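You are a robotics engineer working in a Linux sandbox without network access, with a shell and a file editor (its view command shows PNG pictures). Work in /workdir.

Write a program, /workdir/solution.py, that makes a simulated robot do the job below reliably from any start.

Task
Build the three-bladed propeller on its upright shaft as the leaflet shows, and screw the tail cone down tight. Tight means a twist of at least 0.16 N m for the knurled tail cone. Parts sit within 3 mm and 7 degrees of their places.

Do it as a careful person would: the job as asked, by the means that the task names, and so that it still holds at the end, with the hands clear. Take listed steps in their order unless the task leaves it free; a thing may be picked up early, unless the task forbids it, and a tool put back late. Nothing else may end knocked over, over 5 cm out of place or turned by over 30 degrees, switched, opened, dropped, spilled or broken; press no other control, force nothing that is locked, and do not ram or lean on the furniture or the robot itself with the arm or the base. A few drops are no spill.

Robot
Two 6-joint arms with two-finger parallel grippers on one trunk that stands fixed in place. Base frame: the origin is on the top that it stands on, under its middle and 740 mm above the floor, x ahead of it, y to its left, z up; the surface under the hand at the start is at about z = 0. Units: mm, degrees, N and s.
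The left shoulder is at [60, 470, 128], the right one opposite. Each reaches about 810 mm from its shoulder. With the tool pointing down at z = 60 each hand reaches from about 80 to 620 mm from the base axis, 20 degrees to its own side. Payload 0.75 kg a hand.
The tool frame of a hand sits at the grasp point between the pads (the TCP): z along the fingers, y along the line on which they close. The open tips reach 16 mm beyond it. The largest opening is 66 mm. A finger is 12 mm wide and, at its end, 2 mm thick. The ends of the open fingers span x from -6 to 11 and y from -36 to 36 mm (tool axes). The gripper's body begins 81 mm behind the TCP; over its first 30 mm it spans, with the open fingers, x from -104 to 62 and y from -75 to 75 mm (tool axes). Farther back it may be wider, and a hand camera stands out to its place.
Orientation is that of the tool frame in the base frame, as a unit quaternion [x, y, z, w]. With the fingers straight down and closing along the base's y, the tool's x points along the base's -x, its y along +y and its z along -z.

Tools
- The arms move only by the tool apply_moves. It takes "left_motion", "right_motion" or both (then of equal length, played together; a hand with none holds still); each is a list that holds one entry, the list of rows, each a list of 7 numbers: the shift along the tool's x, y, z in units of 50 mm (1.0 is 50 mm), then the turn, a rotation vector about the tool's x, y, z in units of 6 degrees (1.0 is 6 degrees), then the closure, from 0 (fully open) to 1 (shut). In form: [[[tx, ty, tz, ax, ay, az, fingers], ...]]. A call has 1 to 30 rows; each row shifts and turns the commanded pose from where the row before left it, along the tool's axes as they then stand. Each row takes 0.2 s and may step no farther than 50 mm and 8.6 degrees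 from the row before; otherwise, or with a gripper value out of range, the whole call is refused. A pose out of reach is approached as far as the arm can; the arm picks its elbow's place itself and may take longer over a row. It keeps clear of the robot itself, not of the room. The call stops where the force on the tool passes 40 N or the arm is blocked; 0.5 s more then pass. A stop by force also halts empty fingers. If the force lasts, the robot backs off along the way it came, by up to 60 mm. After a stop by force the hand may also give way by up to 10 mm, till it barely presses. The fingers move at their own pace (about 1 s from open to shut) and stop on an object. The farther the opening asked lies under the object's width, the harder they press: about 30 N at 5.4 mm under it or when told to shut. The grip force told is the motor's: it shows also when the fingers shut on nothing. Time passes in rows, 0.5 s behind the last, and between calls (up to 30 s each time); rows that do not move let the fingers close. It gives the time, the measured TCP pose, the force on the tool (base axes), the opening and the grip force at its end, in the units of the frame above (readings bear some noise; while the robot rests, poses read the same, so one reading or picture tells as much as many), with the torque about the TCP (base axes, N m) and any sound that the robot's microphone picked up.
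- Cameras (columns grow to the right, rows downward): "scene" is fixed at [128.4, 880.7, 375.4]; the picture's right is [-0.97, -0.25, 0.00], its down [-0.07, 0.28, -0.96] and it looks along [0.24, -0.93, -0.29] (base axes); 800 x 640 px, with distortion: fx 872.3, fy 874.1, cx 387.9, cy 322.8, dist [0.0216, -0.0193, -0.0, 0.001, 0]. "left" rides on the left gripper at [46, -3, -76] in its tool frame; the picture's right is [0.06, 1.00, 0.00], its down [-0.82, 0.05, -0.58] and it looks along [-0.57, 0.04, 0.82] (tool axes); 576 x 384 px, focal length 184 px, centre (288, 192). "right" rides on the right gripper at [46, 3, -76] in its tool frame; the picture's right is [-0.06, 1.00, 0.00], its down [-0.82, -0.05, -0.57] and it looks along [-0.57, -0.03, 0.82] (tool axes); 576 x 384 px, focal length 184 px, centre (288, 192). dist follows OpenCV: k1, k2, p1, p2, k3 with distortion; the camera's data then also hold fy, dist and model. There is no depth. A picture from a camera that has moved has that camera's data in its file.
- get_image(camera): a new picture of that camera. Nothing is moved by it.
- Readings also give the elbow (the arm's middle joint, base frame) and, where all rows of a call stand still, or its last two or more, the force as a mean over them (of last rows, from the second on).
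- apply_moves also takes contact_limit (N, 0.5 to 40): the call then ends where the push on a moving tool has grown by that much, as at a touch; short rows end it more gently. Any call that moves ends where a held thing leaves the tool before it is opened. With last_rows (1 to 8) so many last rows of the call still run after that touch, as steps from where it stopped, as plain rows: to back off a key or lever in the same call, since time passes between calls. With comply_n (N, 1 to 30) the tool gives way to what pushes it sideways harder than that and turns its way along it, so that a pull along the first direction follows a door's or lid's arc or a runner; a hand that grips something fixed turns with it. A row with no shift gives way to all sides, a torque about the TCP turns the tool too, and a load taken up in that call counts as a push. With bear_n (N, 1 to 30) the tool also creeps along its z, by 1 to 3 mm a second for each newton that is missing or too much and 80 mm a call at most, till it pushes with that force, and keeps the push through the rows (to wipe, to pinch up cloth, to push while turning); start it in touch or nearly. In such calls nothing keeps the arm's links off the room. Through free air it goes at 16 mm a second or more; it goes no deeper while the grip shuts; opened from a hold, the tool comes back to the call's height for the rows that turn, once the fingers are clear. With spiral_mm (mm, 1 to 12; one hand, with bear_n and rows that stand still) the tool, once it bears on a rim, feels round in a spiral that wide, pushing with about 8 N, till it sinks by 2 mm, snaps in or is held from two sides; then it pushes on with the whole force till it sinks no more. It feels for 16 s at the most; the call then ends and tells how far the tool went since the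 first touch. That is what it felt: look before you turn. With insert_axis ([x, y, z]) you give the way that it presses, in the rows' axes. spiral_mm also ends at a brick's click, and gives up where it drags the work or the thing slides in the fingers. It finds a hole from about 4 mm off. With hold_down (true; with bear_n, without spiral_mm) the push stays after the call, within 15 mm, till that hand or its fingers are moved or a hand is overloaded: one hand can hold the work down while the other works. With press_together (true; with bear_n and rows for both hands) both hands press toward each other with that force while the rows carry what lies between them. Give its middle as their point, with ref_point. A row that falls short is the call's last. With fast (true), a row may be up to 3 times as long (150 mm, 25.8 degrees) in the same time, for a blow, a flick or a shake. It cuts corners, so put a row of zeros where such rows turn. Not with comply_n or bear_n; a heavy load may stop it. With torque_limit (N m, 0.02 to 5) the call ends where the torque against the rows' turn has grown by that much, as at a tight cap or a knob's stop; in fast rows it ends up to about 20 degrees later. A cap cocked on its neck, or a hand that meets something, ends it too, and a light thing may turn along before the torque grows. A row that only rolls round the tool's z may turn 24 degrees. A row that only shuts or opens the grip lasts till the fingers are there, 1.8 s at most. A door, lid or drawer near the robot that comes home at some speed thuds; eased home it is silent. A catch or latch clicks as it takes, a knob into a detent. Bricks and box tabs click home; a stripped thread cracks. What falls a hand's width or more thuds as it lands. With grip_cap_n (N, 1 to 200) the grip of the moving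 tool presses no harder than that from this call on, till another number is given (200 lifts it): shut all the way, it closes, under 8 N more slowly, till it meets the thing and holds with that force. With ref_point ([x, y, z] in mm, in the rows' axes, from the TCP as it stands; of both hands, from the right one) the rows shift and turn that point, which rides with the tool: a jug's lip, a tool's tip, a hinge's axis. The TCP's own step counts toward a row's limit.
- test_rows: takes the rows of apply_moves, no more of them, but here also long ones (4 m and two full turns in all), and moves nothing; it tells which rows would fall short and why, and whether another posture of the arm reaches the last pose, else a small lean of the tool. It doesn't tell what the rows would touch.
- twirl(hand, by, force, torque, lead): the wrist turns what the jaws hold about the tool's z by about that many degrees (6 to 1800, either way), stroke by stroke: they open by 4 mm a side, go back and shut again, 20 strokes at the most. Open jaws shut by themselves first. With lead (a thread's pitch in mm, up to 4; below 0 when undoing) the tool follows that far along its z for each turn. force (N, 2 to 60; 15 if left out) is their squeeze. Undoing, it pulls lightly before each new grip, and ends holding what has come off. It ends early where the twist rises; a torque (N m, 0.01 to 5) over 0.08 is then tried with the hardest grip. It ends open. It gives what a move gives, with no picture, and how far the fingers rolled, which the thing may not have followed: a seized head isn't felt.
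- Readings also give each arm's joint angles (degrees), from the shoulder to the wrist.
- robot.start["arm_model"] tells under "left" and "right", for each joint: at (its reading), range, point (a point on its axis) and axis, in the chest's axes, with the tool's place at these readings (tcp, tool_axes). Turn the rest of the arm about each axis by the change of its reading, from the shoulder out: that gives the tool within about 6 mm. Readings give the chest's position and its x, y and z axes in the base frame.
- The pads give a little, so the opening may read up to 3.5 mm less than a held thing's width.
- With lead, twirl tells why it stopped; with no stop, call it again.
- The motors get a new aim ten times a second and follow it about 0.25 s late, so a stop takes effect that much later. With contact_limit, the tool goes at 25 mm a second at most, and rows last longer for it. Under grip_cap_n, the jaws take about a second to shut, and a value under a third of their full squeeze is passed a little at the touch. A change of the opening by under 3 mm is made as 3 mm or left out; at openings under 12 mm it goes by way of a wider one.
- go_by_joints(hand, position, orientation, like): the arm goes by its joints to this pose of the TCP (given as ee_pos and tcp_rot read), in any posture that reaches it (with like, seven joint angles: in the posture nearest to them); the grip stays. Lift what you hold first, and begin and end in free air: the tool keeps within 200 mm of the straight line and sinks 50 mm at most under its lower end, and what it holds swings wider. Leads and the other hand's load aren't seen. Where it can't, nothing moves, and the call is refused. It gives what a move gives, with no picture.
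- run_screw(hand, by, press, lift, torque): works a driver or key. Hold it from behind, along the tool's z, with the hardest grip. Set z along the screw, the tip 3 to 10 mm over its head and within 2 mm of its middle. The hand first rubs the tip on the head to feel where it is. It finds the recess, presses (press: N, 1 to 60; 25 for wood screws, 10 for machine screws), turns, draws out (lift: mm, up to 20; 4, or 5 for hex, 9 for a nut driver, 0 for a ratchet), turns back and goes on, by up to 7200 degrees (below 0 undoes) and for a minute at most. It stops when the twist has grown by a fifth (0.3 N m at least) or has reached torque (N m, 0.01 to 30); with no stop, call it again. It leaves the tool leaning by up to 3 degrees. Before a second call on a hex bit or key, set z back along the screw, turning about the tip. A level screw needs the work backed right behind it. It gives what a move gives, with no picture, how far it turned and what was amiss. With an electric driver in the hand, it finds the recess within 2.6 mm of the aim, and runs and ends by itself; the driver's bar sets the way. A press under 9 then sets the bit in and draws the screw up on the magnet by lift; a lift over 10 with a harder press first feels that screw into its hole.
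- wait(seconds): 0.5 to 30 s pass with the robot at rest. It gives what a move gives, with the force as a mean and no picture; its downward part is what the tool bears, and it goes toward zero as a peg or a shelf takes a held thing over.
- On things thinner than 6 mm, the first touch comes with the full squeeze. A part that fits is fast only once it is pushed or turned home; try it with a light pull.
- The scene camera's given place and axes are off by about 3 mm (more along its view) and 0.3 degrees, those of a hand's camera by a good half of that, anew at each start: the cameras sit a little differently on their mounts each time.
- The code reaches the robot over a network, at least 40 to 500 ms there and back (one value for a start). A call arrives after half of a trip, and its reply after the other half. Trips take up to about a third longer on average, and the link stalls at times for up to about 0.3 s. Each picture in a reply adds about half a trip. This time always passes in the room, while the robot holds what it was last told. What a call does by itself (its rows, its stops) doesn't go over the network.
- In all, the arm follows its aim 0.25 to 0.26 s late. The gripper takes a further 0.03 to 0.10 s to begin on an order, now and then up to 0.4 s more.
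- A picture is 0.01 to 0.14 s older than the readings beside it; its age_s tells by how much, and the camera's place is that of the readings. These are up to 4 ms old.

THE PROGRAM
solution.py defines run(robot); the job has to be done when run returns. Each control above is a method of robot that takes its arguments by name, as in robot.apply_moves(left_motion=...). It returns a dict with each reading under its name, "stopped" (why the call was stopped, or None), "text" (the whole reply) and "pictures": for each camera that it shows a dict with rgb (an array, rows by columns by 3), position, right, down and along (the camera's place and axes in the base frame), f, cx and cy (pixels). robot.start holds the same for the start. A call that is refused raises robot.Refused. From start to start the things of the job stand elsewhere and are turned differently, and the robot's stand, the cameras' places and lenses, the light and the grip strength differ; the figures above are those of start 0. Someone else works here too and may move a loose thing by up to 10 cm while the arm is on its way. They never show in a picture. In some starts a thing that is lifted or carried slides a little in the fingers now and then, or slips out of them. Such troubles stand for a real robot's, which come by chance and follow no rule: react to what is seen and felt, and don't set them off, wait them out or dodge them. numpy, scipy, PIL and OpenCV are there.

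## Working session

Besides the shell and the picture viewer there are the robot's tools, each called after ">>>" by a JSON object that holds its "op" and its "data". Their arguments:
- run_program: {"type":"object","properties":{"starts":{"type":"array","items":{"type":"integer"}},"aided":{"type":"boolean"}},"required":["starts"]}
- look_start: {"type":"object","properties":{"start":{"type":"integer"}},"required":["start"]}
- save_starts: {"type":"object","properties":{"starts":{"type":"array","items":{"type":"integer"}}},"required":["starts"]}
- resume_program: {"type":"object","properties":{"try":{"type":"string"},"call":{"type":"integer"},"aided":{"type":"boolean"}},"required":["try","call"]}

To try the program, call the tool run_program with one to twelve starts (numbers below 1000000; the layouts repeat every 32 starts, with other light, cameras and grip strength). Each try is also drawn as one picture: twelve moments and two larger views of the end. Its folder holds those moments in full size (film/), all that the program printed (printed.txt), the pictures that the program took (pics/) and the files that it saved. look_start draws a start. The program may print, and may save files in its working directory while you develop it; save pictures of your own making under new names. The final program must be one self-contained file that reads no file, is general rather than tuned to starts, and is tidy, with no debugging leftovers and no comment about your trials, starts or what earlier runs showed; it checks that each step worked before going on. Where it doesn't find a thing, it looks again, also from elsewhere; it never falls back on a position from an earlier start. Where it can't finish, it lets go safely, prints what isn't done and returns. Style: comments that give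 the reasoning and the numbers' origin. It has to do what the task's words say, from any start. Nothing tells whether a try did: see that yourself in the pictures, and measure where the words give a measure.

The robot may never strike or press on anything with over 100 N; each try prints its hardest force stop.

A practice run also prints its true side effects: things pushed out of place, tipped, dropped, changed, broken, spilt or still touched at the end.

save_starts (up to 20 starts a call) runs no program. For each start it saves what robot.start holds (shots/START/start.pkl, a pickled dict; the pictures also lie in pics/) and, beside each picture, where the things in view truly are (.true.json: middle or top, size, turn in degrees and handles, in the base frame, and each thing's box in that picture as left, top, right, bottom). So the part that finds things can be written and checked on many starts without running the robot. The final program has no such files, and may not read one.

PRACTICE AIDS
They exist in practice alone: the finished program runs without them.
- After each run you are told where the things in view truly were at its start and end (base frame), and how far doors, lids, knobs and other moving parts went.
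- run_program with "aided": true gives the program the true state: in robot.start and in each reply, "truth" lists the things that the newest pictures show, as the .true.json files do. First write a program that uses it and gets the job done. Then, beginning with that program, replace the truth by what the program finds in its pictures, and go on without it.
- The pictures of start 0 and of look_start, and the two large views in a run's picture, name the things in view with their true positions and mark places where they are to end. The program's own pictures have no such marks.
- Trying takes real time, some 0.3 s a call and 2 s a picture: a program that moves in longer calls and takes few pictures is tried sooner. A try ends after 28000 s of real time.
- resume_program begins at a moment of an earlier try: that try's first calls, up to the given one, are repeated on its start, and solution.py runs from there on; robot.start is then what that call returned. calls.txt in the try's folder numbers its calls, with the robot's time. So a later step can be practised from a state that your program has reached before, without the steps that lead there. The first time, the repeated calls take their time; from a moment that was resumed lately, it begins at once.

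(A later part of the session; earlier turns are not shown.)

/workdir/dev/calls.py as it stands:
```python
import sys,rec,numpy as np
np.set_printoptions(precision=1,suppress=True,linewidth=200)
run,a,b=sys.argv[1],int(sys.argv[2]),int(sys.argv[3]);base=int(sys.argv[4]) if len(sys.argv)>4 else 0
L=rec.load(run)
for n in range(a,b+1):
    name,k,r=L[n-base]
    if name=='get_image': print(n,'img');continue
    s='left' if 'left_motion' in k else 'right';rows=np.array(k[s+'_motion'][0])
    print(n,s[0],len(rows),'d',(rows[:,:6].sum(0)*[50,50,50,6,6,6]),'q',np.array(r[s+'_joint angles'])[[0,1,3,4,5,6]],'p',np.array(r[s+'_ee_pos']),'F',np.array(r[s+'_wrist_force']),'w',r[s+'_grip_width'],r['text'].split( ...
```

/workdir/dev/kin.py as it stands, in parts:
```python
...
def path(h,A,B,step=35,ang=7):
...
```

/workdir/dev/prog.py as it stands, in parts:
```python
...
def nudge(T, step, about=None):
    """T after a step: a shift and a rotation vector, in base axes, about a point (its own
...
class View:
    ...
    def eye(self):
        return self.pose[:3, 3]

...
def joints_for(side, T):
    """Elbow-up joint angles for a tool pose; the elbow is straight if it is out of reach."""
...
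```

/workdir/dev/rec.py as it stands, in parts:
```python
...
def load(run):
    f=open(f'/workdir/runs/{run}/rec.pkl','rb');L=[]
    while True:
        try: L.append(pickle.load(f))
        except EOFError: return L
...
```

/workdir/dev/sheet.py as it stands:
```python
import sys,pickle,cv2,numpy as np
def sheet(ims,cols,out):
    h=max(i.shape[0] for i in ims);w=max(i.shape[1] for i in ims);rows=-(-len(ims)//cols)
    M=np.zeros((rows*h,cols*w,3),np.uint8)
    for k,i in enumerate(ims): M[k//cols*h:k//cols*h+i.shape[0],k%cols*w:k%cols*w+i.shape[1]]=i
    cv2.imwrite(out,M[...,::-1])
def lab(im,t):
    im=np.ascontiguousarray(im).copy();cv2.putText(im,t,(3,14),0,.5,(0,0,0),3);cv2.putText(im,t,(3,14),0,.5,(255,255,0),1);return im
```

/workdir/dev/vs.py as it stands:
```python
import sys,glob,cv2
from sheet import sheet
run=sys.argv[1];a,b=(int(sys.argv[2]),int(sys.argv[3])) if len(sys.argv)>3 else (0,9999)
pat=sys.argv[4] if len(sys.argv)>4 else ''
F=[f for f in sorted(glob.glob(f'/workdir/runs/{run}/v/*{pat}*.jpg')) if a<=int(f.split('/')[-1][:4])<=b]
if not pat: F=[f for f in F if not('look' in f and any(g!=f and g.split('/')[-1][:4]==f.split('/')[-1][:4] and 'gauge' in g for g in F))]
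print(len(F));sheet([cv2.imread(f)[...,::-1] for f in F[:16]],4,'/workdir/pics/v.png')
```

>>> {"op": "resume_program", "data": {"try": "029_start33", "call": 290}}

```text
start 33: the program ran to its end; ended at 1367 s after 536 calls; force stops 1, the hardest at 40 N; side effects: none; picture: runs/030_start33/film.png
truly, at the start (base frame, mm): flanged stern bearing middle [183.0, 269.0, 14.0], turned 92.0 degrees; red thrust washer middle [270.0, 230.0, 22.0], turned -90.0 degrees; dowelled hub half middle [396.0, 205.0, 23.0], turned 49.0 degrees; propeller vane middle [206.0, -154.0, 10.0], turned 76.0 degrees; propeller vane middle [343.0, -147.0, 30.0], turned -90.0 degrees; propeller vane middle [448.0, -151.0, 18.0], turned -90.0 degrees; toothed hub half middle [433.0, 110.0, 22.0], turned -109.0 degrees; knurled tail cone middle [458.0, -52.0, 26.0], turned 83.0 degrees; blue shaft block middle [320.0, 25.0, 64.0], turned -90.0 degrees; propeller board middle [345.0, 25.0, 18.0], turned -90.0 degrees; propeller leaflet middle [612.0, -19.0, 133.0], turned -90.0 degrees; yellow duster middle [328.0, 506.0, 13.0], its own corners [[216.0, 430.0, 1.0], [433.0, 436.0, 1.0], [429.0, 591.0, 1.0], [228.0, 590.0, 1.0]], 40% lying open
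truly, at the end (base frame, mm): flanged stern bearing middle [320.0, 25.0, 52.0], turned -67.0 degrees; red thrust washer middle [320.0, 25.0, 68.0], turned -113.0 degrees; dowelled hub half middle [320.0, 25.0, 81.0], turned 30.0 degrees; propeller vane middle [279.0, 49.0, 85.0], turned 149.0 degrees; propeller vane middle [319.0, -22.0, 85.0], turned -91.0 degrees; propeller vane middle [361.0, 49.0, 85.0], turned 29.0 degrees; toothed hub half middle [320.0, 26.0, 92.0], turned -91.0 degrees; knurled tail cone middle [320.0, 25.0, 122.0], turned -86.0 degrees; yellow duster middle [328.0, 506.0, 13.0], its own corners [[216.0, 430.0, 1.0], [433.0, 436.0, 1.0], [429.0, 591.0, 1.0], [228.0, 590.0, 1.0]], 40% lying open; red tape gun middle [344.0, 779.0, 29.0], turned 10.0 degrees; propeller leaflet middle [612.0, -19.0, 133.0], turned -90.0 degrees; blue shaft block middle [320.0, 25.0, 64.0], turned -90.0 degrees
Starting over on a part: no dowelled half is to be seen
Starting over on a part: no dowelled half is to be seen
Starting over on a part: the vane is not where it was
Starting over on a part: stopped in row 6 (right hand): the held thing left the tool
BUILT
```

```bash
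cd /workdir && grep -v "gauge\|miss\|locate\|hub" runs/030_start33/log.txt | cut -c1-150 | head -120
```

```text
[290 450s] RECOVER vane 0
[290 450s] CHECKPOINT 290 recover
[293 454s] PUT ASIDE
[306 454s] NOT IN PLACE dowelled half
[306 454s] on_stack vane 0.14 [-1.5  0.   0.6 -1.1  0.3  2.9]
[306 454s] on_stack vane 0.14 [ 3.3 -2.9 -1.7 -0.8  0.6  7.1]
[306 454s] on_stack vane 0.12 [ 1.  -0.9  5.2 -0.2  5.2 -1.1]
[306 454s] stack []
[331 454s] stock board [318.  26.] leaflet [  0.01 515.52]
[331 454s]     toothed half 1.13 [430.9 111.1  12.9] tilt 0.5 xhead 11.2 zhead -23
[331 454s]     vane 1.03 [ 446.4 -119.7   22.3] tilt 18.4 xhead -90.0 zhead -25
[331 454s]     vane 1.02 [159.6  55.2  18. ] tilt 4.7 xhead 91.8 zhead 78
[331 454s]     vane 0.96 [146.9  28.9  16.3] tilt 4.0 xhead -147.7 zhead -165
[331 454s]     cone 0.75 [444.5 -64.2  31.3] tilt 103.4 xhead -136.8 zhead 49
[331 454s] CHECKPOINT 331 dowelled half
[331 454s] TROUBLE no dowelled half is to be seen
[331 454s] RECOVER dowelled half 0
[331 454s] CHECKPOINT 331 recover
[339 454s] on_stack dowelled half 0.16 [  3.9  -0.2   9.8   1.3 -10.3 -25.2]
[339 454s] stack []
[364 454s] stock board [318.  26.] leaflet [  0.01 515.52]
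[364 454s]     toothed half 1.13 [430.8 111.   12.9] tilt 0.8 xhead -109.2 zhead -0
[364 454s]     vane 1.02 [159.7  55.3  17.9] tilt 4.7 xhead 92.0 zhead 85
[364 454s]     vane 1.01 [ 446.5 -119.6   22.3] tilt 17.9 xhead -90.3 zhead -25
[364 454s]     vane 0.96 [147.   28.9  16.1] tilt 4.0 xhead -147.8 zhead -166
[364 454s]     cone 0.75 [444.7 -64.3  30.9] tilt 103.3 xhead -133.6 zhead 49
[364 454s] CHECKPOINT 364 dowelled half
[364 454s] TROUBLE no dowelled half is to be seen
[364 454s] RECOVER dowelled half 1
[364 454s] CHECKPOINT 364 recover
[372 454s] on_stack dowelled half 0.13 [ 1.9 -0.8  0.7 -3.6 -5.4 23.4]
[372 454s] stack []
[397 454s] stock board [318.  26.] leaflet [  0.01 515.52]
[397 454s]     toothed half 1.15 [431.  110.8  12.3] tilt 1.2 xhead 129.4 zhead 49
[397 454s]     vane 0.98 [ 446.4 -119.6   22.2] tilt 18.7 xhead -90.2 zhead -22
[397 454s]     vane 0.93 [159.5  55.1  17.9] tilt 4.6 xhead 91.8 zhead 81
[397 454s]     vane 0.87 [146.7  28.7  16. ] tilt 3.9 xhead -147.7 zhead -163
[397 454s]     cone 0.75 [444.6 -64.2  31. ] tilt 104.5 xhead -136.4 zhead 49
[397 454s]     dowelled half 0.60 [161.1  38.5   1.7] tilt 1.8 xhead -25.2 zhead -128
[397 454s] CHECKPOINT 397 dowelled half
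[398 454s] === PLAN dowelled half left cost 0.3 at [161.  39.   2.] lean 2 grip 0
[402 454s] sight dowelled half 0.68 [160.6  38.5   1. ] tilt 0.9 xhead -144.4 zhead 112
[403 454s] === PLAN dowelled half left cost 0.5 at [161.  39.   1.] lean 1 grip 0
[416 686s] settle False [-0.3 -0.2  0.8 -0.2  0.2  0.2]
[417 688s] grip left 0 -> 25.65 22.8
[419 688s] picked True lean 1 grip 1
[419 688s] start_on
[445 717s] on_stack dowelled half 0.56 [-0.3 -0.1  2.   1.2 -0.   0.9]
[445 717s] stack [('dowe', True)]
[445 717s] CHECKPOINT 445 vane
[446 717s] === PLAN vane left cost 0.2 at [159.  55.  18.] lean 5 grip 0
[450 717s] TROUBLE the vane is not where it was
[450 717s] RECOVER vane 0
[450 717s] CHECKPOINT 450 recover
[458 717s] on_stack vane 0.62 [-0.4 -0.2  0.6  4.  -1.4 -3.4]
[458 717s] on_stack vane 0.20 [-0.4  0.1  5.8  4.  -0.7 -2.3]
[458 717s] on_stack vane 0.73 [ 0.3  0.1  1.9 -1.7 -3.9 -4.4]
[458 717s] stack [('vane', True), ('vane', True)]
[483 717s] stock board [318.  26.] leaflet [  0.01 515.52]
[483 717s]     toothed half 1.13 [430.9 111.   12.9] tilt 0.4 xhead -109.1 zhead -45
[483 717s]     vane 1.04 [ 446.5 -119.7   22. ] tilt 18.1 xhead -90.2 zhead -24
[483 717s]     cone 0.77 [444.6 -64.3  30.9] tilt 103.3 xhead -134.7 zhead 49
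[483 717s] CHECKPOINT 483 vane
[484 717s] === PLAN vane right cost 10.0 at [ 446. -120.   22.] lean 16 grip 10
[488 717s] sight vane 1.09 [ 446.3 -120.    22.7] tilt 18.1 xhead -90.3 zhead -26
[489 717s] === PLAN vane right cost 8.2 at [ 446. -120.   23.] lean 16 grip 10
[498 815s] settle False [-2.3 -2.9 -9.5  0.6 -0.3 -0.1]
[505 824s] grip right 0 -> 7.85 23.0
[506 826s] STOP stopped in row 6 (right hand): the held thing left the tool; the commanded pose is now the measured one []
[506 826s] TROUBLE stopped in row 6 (right hand): the held thing left the tool
[506 826s] RECOVER vane 1
[506 826s] CHECKPOINT 506 recover
[517 826s] on_stack vane 0.68 [-0.2 -0.   0.3  3.6 -0.1 -3.4]
[517 826s] on_stack vane 0.19 [ -0.3   0.7  -3.   -0.6 -11.   -1.6]
[517 826s] on_stack vane 0.69 [ 0.   0.2  1.7 -0.9 -3.3 -3.9]
[517 826s] stack [('vane', True), ('vane', True)]
[542 826s] stock board [318.  26.] leaflet [  0.01 515.52]
[542 826s]     toothed half 1.16 [431.  110.8  12.7] tilt 0.7 xhead -112.5 zhead 59
[542 826s]     vane 1.04 [ 442.4 -118.1   23.9] tilt 20.6 xhead -88.2 zhead -24
[542 826s]     cone 0.76 [444.5 -64.3  31.1] tilt 104.5 xhead -131.3 zhead 49
[542 826s] CHECKPOINT 542 vane
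[544 826s] === PLAN vane right cost 11.2 at [ 442. -118.   24.] lean 6 grip 16
[548 826s] sight vane 0.99 [ 443.3 -118.1   22.3] tilt 16.3 xhead -89.2 zhead -31
[549 826s] === PLAN vane right cost 10.3 at [ 443. -118.   22.] lean 14 grip 10
[557 917s] grip right 0 -> 7.85 22.9
[559 917s] picked True lean 16 grip 10
[559 917s] start_on
[596 963s] on_stack vane 0.72 [ 0.   0.6  0.4  2.8 -0.5 -2.9]
[596 963s] on_stack vane 0.64 [ 0.   0.6  0.3 -1.3  3.7 -2.9]
[596 963s] on_stack vane 0.66 [ 0.  -0.2  2.  -2.  -2.3 -1.7]
[596 963s] stack [('vane', True), ('vane', True), ('vane', True)]
[596 963s] CHECKPOINT 596 toothed half
[598 963s] === PLAN toothed half left cost 0.2 at [431. 111.  13.] lean 1 grip 0
[604 963s] sight toothed half 1.14 [431.  111.   12.7] tilt 0.2 xhead -109.4 zhead -3
[605 963s] === PLAN toothed half left cost 0.1 at [431. 111.  13.] lean 0 grip 0
[613 1003s] grip left 0 -> 25.95 23.3
[615 1003s] picked True lean 2 grip 1
[615 1003s] start_on
[645 1034s] on_stack toothed half 0.72 [-0.   0.4  0.6 -0.2  0.6 -1.2]
[645 1034s] stack [('toot', True)]
[645 1034s] CHECKPOINT 645 cone
[646 1034s] === PLAN cone left cost 14.7 at [444. -64.  31.] lean 49 grip 60
[648 1034s] sight cone 0.88 [446.1 -60.9  32. ] tilt 104.9 xhead -136.2 zhead 50
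[649 1034s] === PLAN cone left cost 13.3 at [446. -61.  32.] lean 48 grip 60
[665 1096s] settle False [ 0.2 -0.6  0.9  0.1  0.7  0.1]
[666 1097s] grip left 0 -> 15.5 23.3
[668 1097s] picked True lean 48 grip 59
[668 1097s] set_down [170.  70.   0.] tilt 0.0 xhead 0.0 zhead 0
[678 1120s] CHECKPOINT 678 cone
[679 1120s] === PLAN cone left cost 0.8 at [170.  69.   0.] lean 0 grip 0
[687 1120s] sight cone 0.55 [170.3  66.6   0.5] tilt 0.0 xhead -0.0 zhead -45
[688 1120s] === PLAN cone left cost 0.5 at [170.  67.   0.] lean 0 grip 0
[697 1144s] grip left 0 -> 15.35 22.5
[699 1144s] picked True lean 2 grip 1
[699 1144s] start_on
[721 1167s] cone 9.11 score 0.63 [ 0.18 -0.16] hand [-0.46  0.42 17.66]
[724 1184s] grip left 0 -> 15.35 23.0
[726 1192s] roll False 148.9 twist 0.074 F [-9.7, 14.5, -0.2]
[730 1192s] cone 8.06 score 0.66 [ 0.17 -0.19] hand [ 0.17  0.09 17.88]
[731 1200s] grip left 0 -> 15.35 23.0
```

```bash
cd /workdir && export OMP_NUM_THREADS=1; rm dev/recover_first; python dev/calls.py 030_start33 490 506 290 | cut -c1-200; python dev/vs.py 030_start33 488 557 "look" >/dev/null; ls runs/030_start33/v | awk -F_ '$1>=486 && $1<=506'; python - <<'EOF'
import sys;sys.path.insert(0,'/workdir/dev')
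import glob,cv2
from sheet import sheet
F=[f for f in sorted(glob.glob('/workdir/runs/030_start33/v/*.jpg')) if 488<=int(f.split('/')[-1][:4])<=506 or 548<=int(f.split('/')[-1][:4])<=559]
print(F);sheet([cv2.imread(f)[...,::-1] for f in F[:12]],4,'/workdir/pics/v.png')
EOF
```

```text
490 r 3 d [0. 0. 0. 0. 0. 0.] q [ 38.1  56.8  27.5   9.2 109.3 129.7] p [ 462.1 -116.3   81.1] F [8.7 6.4 4.2] w 28.7 
491 r 4 d [-1.1 -0.8 19.3 -0.4  0.7  0. ] q [ 38.1  53.3  39.4   9.3 101.1 128.2] p [ 456.2 -119.7   53.6] F [-9.4 -6.5 -3.9] w 28.7 
492 img
493 r 6 d [-1.2  0.5 17.9 -0.3  0.3  0.1] q [ 38.1  52.3  44.5   9.3  96.5 127.9] p [ 454.2 -120.2   37.6] F [ 7.9  5.8 -0.9] w 28.7 
494 r 5 d [-0.6 -0.4  0.2  0.3 -0.3  0. ] q [ 38.1  52.2  43.7   9.3  97.5 128.2] p [ 453.7 -120.3   42.1] F [-11.4  -9.4  -3.5] w 28.7 
495 r 5 d [ 0.   0.  -0.1  0.1 -0.2  0. ] q [ 38.2  52.2  43.8   9.2  97.6 128.1] p [ 453.1 -120.5   41.7] F [-12.9 -10.   -2.5] w 28.7 
496 r 5 d [-0.  -0.   0.  -0.1  0.  -0. ] q [ 38.2  52.2  43.5   9.1  97.7 128.2] p [ 454.1 -120.4   43.2] F [-15.6 -12.4  -3.3] w 28.7 
497 r 5 d [-0.   0.  -0.1  0.1 -0.1  0. ] q [ 38.2  52.4  42.1   9.2  98.6 128.2] p [ 455.5 -119.    48.2] F [-14.8 -11.   -0.6] w 28.7 
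498 r 5 d [ 0.  -0.  -0.2  0.2 -0.3  0.1] q [ 38.2  53.3  40.5   9.1  99.9 128.4] p [ 456.  -118.6   48.5] F [-13.5 -11.5   0.6] w 28.7 
499 img
500 r 6 d [-1.2 -0.8  0.1 -0.7  1.1 -0.1] q [ 38.2  51.8  45.    9.4  96.3 127.8] p [ 452.7 -119.4   39.7] F [-6.8 -4.7 -2.1] w 28.7 
501 r 5 d [-1.1  0.5  0.1 -0.  -0.4  0.1] q [ 38.2  51.7  45.    9.   96.6 128. ] p [ 453.2 -121.3   40.3] F [-11.5  -8.7  -2.8] w 28.7 
502 r 5 d [-0. -0.  0. -0.  0. -0.] q [ 38.2  51.8  44.7   9.   96.6 128. ] p [ 454.4 -121.    41.1] F [0.3 1.4 0.9] w 28.7 
503 r 5 d [-0.3 -0.1  0.9  0.3 -0.1 -0. ] q [ 38.1  51.8  44.9   9.2  96.6 127.9] p [ 453.4 -121.1   40.2] F [11.4  9.7  2.5] w 28.7 
504 img
505 r 3 d [0. 0. 0. 0. 0. 0.] q [ 38.1  51.8  45.1   9.1  96.6 127.9] p [ 453.  -121.7   39.6] F [12.6 10.4  1.9] w 15.7 
506 r 8 d [ -0.6  -8.8 -29.1  -0.1   0.    0. ] q [ 38.1  51.5  41.    9.2 101.3 128.6] p [ 452.6 -121.9   63.4] F [11.6  8.1  3.1] w 0.0 
0486_look.jpg
0486_sight.jpg
0488_look.jpg
0488_sight.jpg
0492_look.jpg
0499_look.jpg
0504_look.jpg
['/workdir/runs/030_start33/v/0488_look.jpg', '/workdir/runs/030_start33/v/0488_sight.jpg', '/workdir/runs/030_start33/v/0492_look.jpg', '/workdir/runs/030_start33/v/0499_look.jpg', '/workdir/runs/030_start33/v/0504_look.jpg', '/workdir/runs/030_start33/v/0548_look.jpg', '/workdir/runs/030_start33/v/0548_sight.jpg', '/workdir/runs/030_start33/v/0552_look.jpg', '/workdir/runs/030_start33/v/0556_look.jpg', '/workdir/runs/030_start33/v/0559_gauge.jpg', '/workdir/runs/030_start33/v/0559_look.jpg']
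```

View /workdir/pics/v.png

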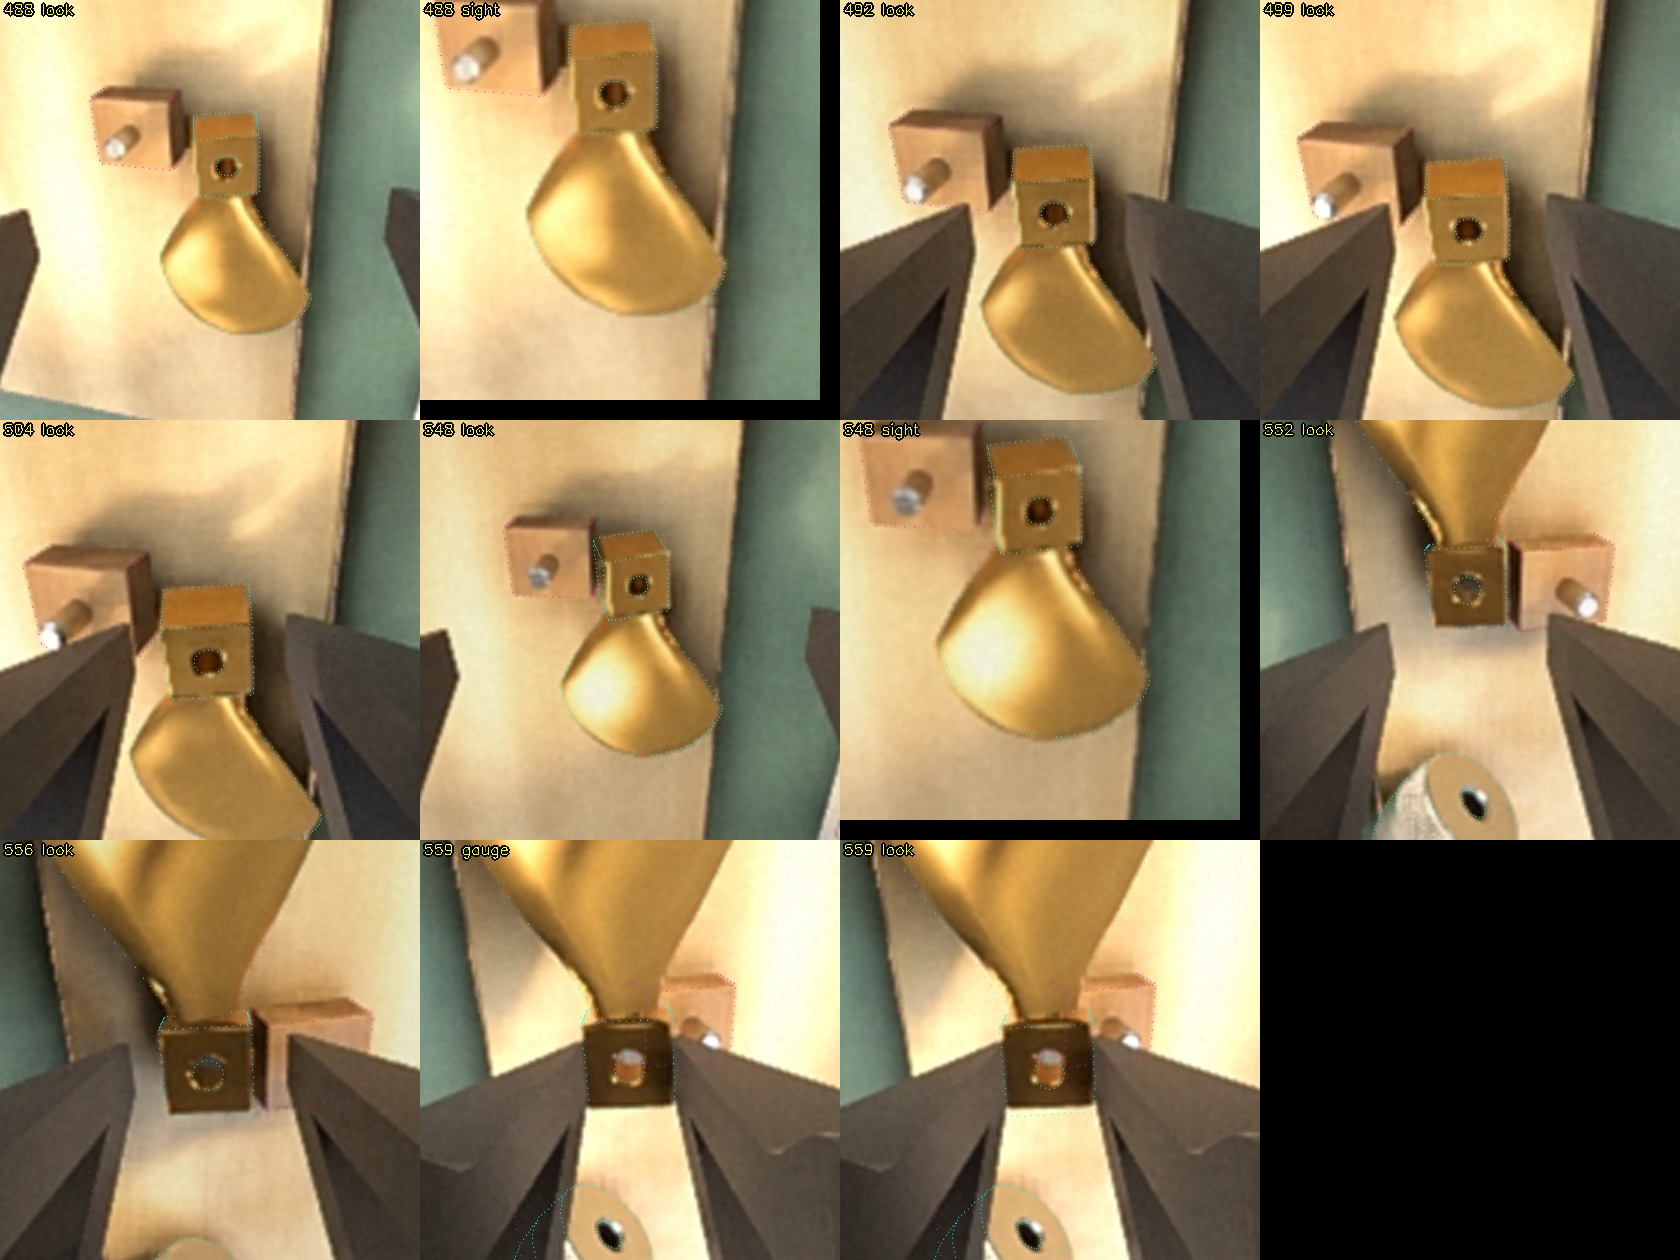

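```bash
cd /workdir/dev && export OMP_NUM_THREADS=1; python - <<'EOF'
import rec,numpy as np
from prog import *
np.set_printoptions(precision=1,suppress=True,linewidth=200)
L=rec.load('030_start33')
for n in range(493,504):
    name,k,r=L[n-290]
    if name!='apply_moves':continue
    rows=np.array(k['right_motion'][0])[:,:6]*[50,50,50,6,6,6]
    print(n,rows[0],rows[-1],r['time_s'],r['text'].split('time_s')[0][:200])
EOF
```

```text
493 [ 0.7 -1.6 -2.4 -0.9  0.7 -0.2] [-0.8  1.7 11.3  1.  -0.8  0.3] 806.7 
494 [-0.9 -1.6 -7.3 -0.3 -0.1 -0.1] [ 0.3  1.2  7.4  0.6 -0.3  0.1] 808.3 
495 [-1.3  1.   4.9  0.4 -0.7  0. ] [ 1.4 -1.  -5.  -0.3  0.5  0. ] 809.9 
496 [-1.2  1.3  4.5  0.1 -0.4  0. ] [ 1.1 -1.3 -4.5 -0.2  0.4 -0. ] 811.6 
497 [-1.   0.9  5.1  0.5 -0.5  0. ] [ 1.  -0.9 -5.2 -0.3  0.4 -0. ] 813.3 
498 [-1.3  0.8  5.   0.6 -0.9  0.1] [ 1.3 -0.8 -5.2 -0.4  0.5 -0. ] 814.9 
500 [  1.7  -2.2 -17.9  -1.5   1.5  -0.4] [-0.9  1.8 11.3  1.  -0.9  0.3] 817.1 
501 [-2.6  0.9  0.6 -0.  -0.7  0.2] [ 1.5 -0.4 -0.5 -0.   0.3 -0.1] 818.9 
502 [-0.2  0.5  1.9  0.1  0.  -0.1] [ 0.2 -0.5 -1.8 -0.1  0.   0. ] 820.5 
503 [-0.9 -0.3  4.7  0.8 -0.3 -0. ] [ 0.6  0.2 -3.7 -0.5  0.2  0. ] 822.1 
```

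```bash
cd /workdir/dev && export OMP_NUM_THREADS=1; python - <<'EOF'
import rec,numpy as np,pickle
from prog import *
np.set_printoptions(precision=1,suppress=True,linewidth=200)
L=rec.load('030_start33');j=pickle.load(open('../runs/030_start33/ck_483.pkl','rb'));aim=j.arms[1].aim
for n in range(484,506):
    name,k,r=L[n-290]
    if name!='apply_moves' or 'right_motion' not in k:continue
    rows=np.array(k['right_motion'][0])[:,:6]*[50,50,50,6,6,6];Q=[]
    for row in rows: aim=aim@nudge(np.eye(4),row);Q.append(joints_for('right',aim))
    print(n,'first',Q[0],'before last',Q[-2],'last',Q[-1],'read',np.array(r['right_joint angles'])[[0,1,3,4,5,6]],aim[:3,3],r['right_torque'])
EOF
```

```text
485 first [33.6  5.9 89.2  3.5 90.4 40.6] before last [ 44.5  33.   65.2  10.   95.2 134.2] last [ 44.4  32.6  65.5   9.7  95.  134. ] read [ 44.1  32.9  65.   10.1  95.1 133.6] [ 367.6 -121.3  114.6] [-0.03, 0.11, 0.01]
487 first [ 42.9  38.8  55.9   9.3  98.9 133. ] before last [ 37.9  57.8  26.    8.5 110.5 129.6] last [ 38.   57.4  26.3   8.8 110.3 129.7] read [ 38.1  56.6  27.2   9.3 109.7 129.7] [ 463.5 -118.2   80.7] [0.22, -0.33, -0.02]
490 first [ 38.   57.4  26.3   8.8 110.3 129.7] before last [ 38.   57.4  26.3   8.8 110.3 129.7] last [ 38.   57.4  26.3   8.8 110.3 129.7] read [ 38.1  56.8  27.5   9.2 109.3 129.7] [ 463.5 -118.2   80.7] [-0.18, 0.29, 0.02]
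491 first [ 38.   51.4  38.8   8.6 101.7 128.6] before last [ 38.   51.4  38.8   8.6 101.7 128.6] last [ 38.1  52.8  38.5   8.8 101.9 128.7] read [ 38.1  53.3  39.4   9.3 101.1 128.2] [ 457.6 -119.7   62.4] [0.13, -0.35, -0.03]
493 first [ 38.3  51.2  41.1   8.8  99.9 128.4] before last [ 38.3  49.8  45.2   8.8  96.6 128.1] last [ 38.3  51.2  44.9   8.8  96.8 128.2] read [ 38.1  52.3  44.5   9.3  96.5 127.9] [ 453.7 -121.    45. ] [-0.05, -0.09, 0.04]
494 first [ 38.2  50.7  44.4   8.6  97.5 128.2] before last [ 38.2  50.7  44.4   8.6  97.5 128.2] last [ 38.3  51.5  44.5   8.7  97.3 128.3] read [ 38.1  52.2  43.7   9.3  97.5 128.2] [ 453.3 -121.6   44.9] [0.32, -0.22, -0.03]
495 first [ 38.3  52.2  44.2   8.4  97.6 128.2] before last [ 38.3  52.2  44.2   8.4  97.6 128.2] last [ 38.3  51.8  44.    8.6  97.8 128.3] read [ 38.2  52.2  43.8   9.2  97.6 128.1] [ 453.3 -121.6   45. ] [0.1, -0.24, -0.04]
496 first [ 38.3  52.   44.3   8.3  97.4 128.2] before last [ 38.3  52.   44.3   8.3  97.4 128.2] last [ 38.3  51.7  44.1   8.6  97.6 128.3] read [ 38.2  52.2  43.5   9.1  97.7 128.2] [ 453.3 -121.6   45. ] [0.24, -0.24, -0.06]
497 first [ 38.3  52.3  44.    8.5  97.8 128.2] before last [ 38.3  52.3  44.    8.5  97.8 128.2] last [ 38.3  51.9  43.7   8.6  98.  128.4] read [ 38.2  52.4  42.1   9.2  98.6 128.2] [ 453.4 -121.5   45. ] [0.09, -0.1, -0.04]
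498 first [ 38.3  52.8  43.    8.3  98.7 128.4] before last [ 38.3  52.8  43.    8.3  98.7 128.4] last [ 38.4  52.4  42.7   8.5  98.8 128.5] read [ 38.2  53.3  40.5   9.1  99.9 128.4] [ 453.5 -121.4   45.2] [0.04, -0.07, 0.01]
500 first [ 38.3  50.7  42.4   8.8  98.8 128.4] before last [ 38.2  49.4  46.    8.9  96.1 127.9] last [ 38.2  50.8  45.7   8.8  96.3 128.1] read [ 38.2  51.8  45.    9.4  96.3 127.8] [ 453.2 -122.    45.1] [0.09, -0.25, -0.06]
501 first [ 38.1  51.   45.5   8.2  96.8 128.2] before last [ 38.1  51.   45.5   8.2  96.8 128.2] last [ 38.2  50.9  45.5   8.5  96.6 128.2] read [ 38.2  51.7  45.    9.   96.6 128. ] [ 453.7 -123.    45. ] [0.04, -0.19, 0.0]
502 first [ 38.1  51.1  45.6   8.6  96.4 128.1] before last [ 38.1  51.1  45.6   8.6  96.4 128.1] last [ 38.2  50.9  45.5   8.5  96.5 128.2] read [ 38.2  51.8  44.7   9.   96.6 128. ] [ 453.7 -123.1   44.9] [-0.07, 0.0, 0.03]
503 first [ 38.1  51.4  45.5   8.7  96.9 128. ] before last [ 38.1  51.4  45.5   8.7  96.9 128. ] last [ 38.2  51.1  45.3   8.6  96.8 128.1] read [ 38.1  51.8  44.9   9.2  96.6 127.9] [ 453.4 -123.4   44. ] [-0.15, 0.3, 0.02]
505 first [ 38.2  51.1  45.3   8.6  96.8 128.1] before last [ 38.2  51.1  45.3   8.6  96.8 128.1] last [ 38.2  51.1  45.3   8.6  96.8 128.1] read [ 38.1  51.8  45.1   9.1  96.6 127.9] [ 453.4 -123.4   44. ] [-0.13, 0.34, 0.06]
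```

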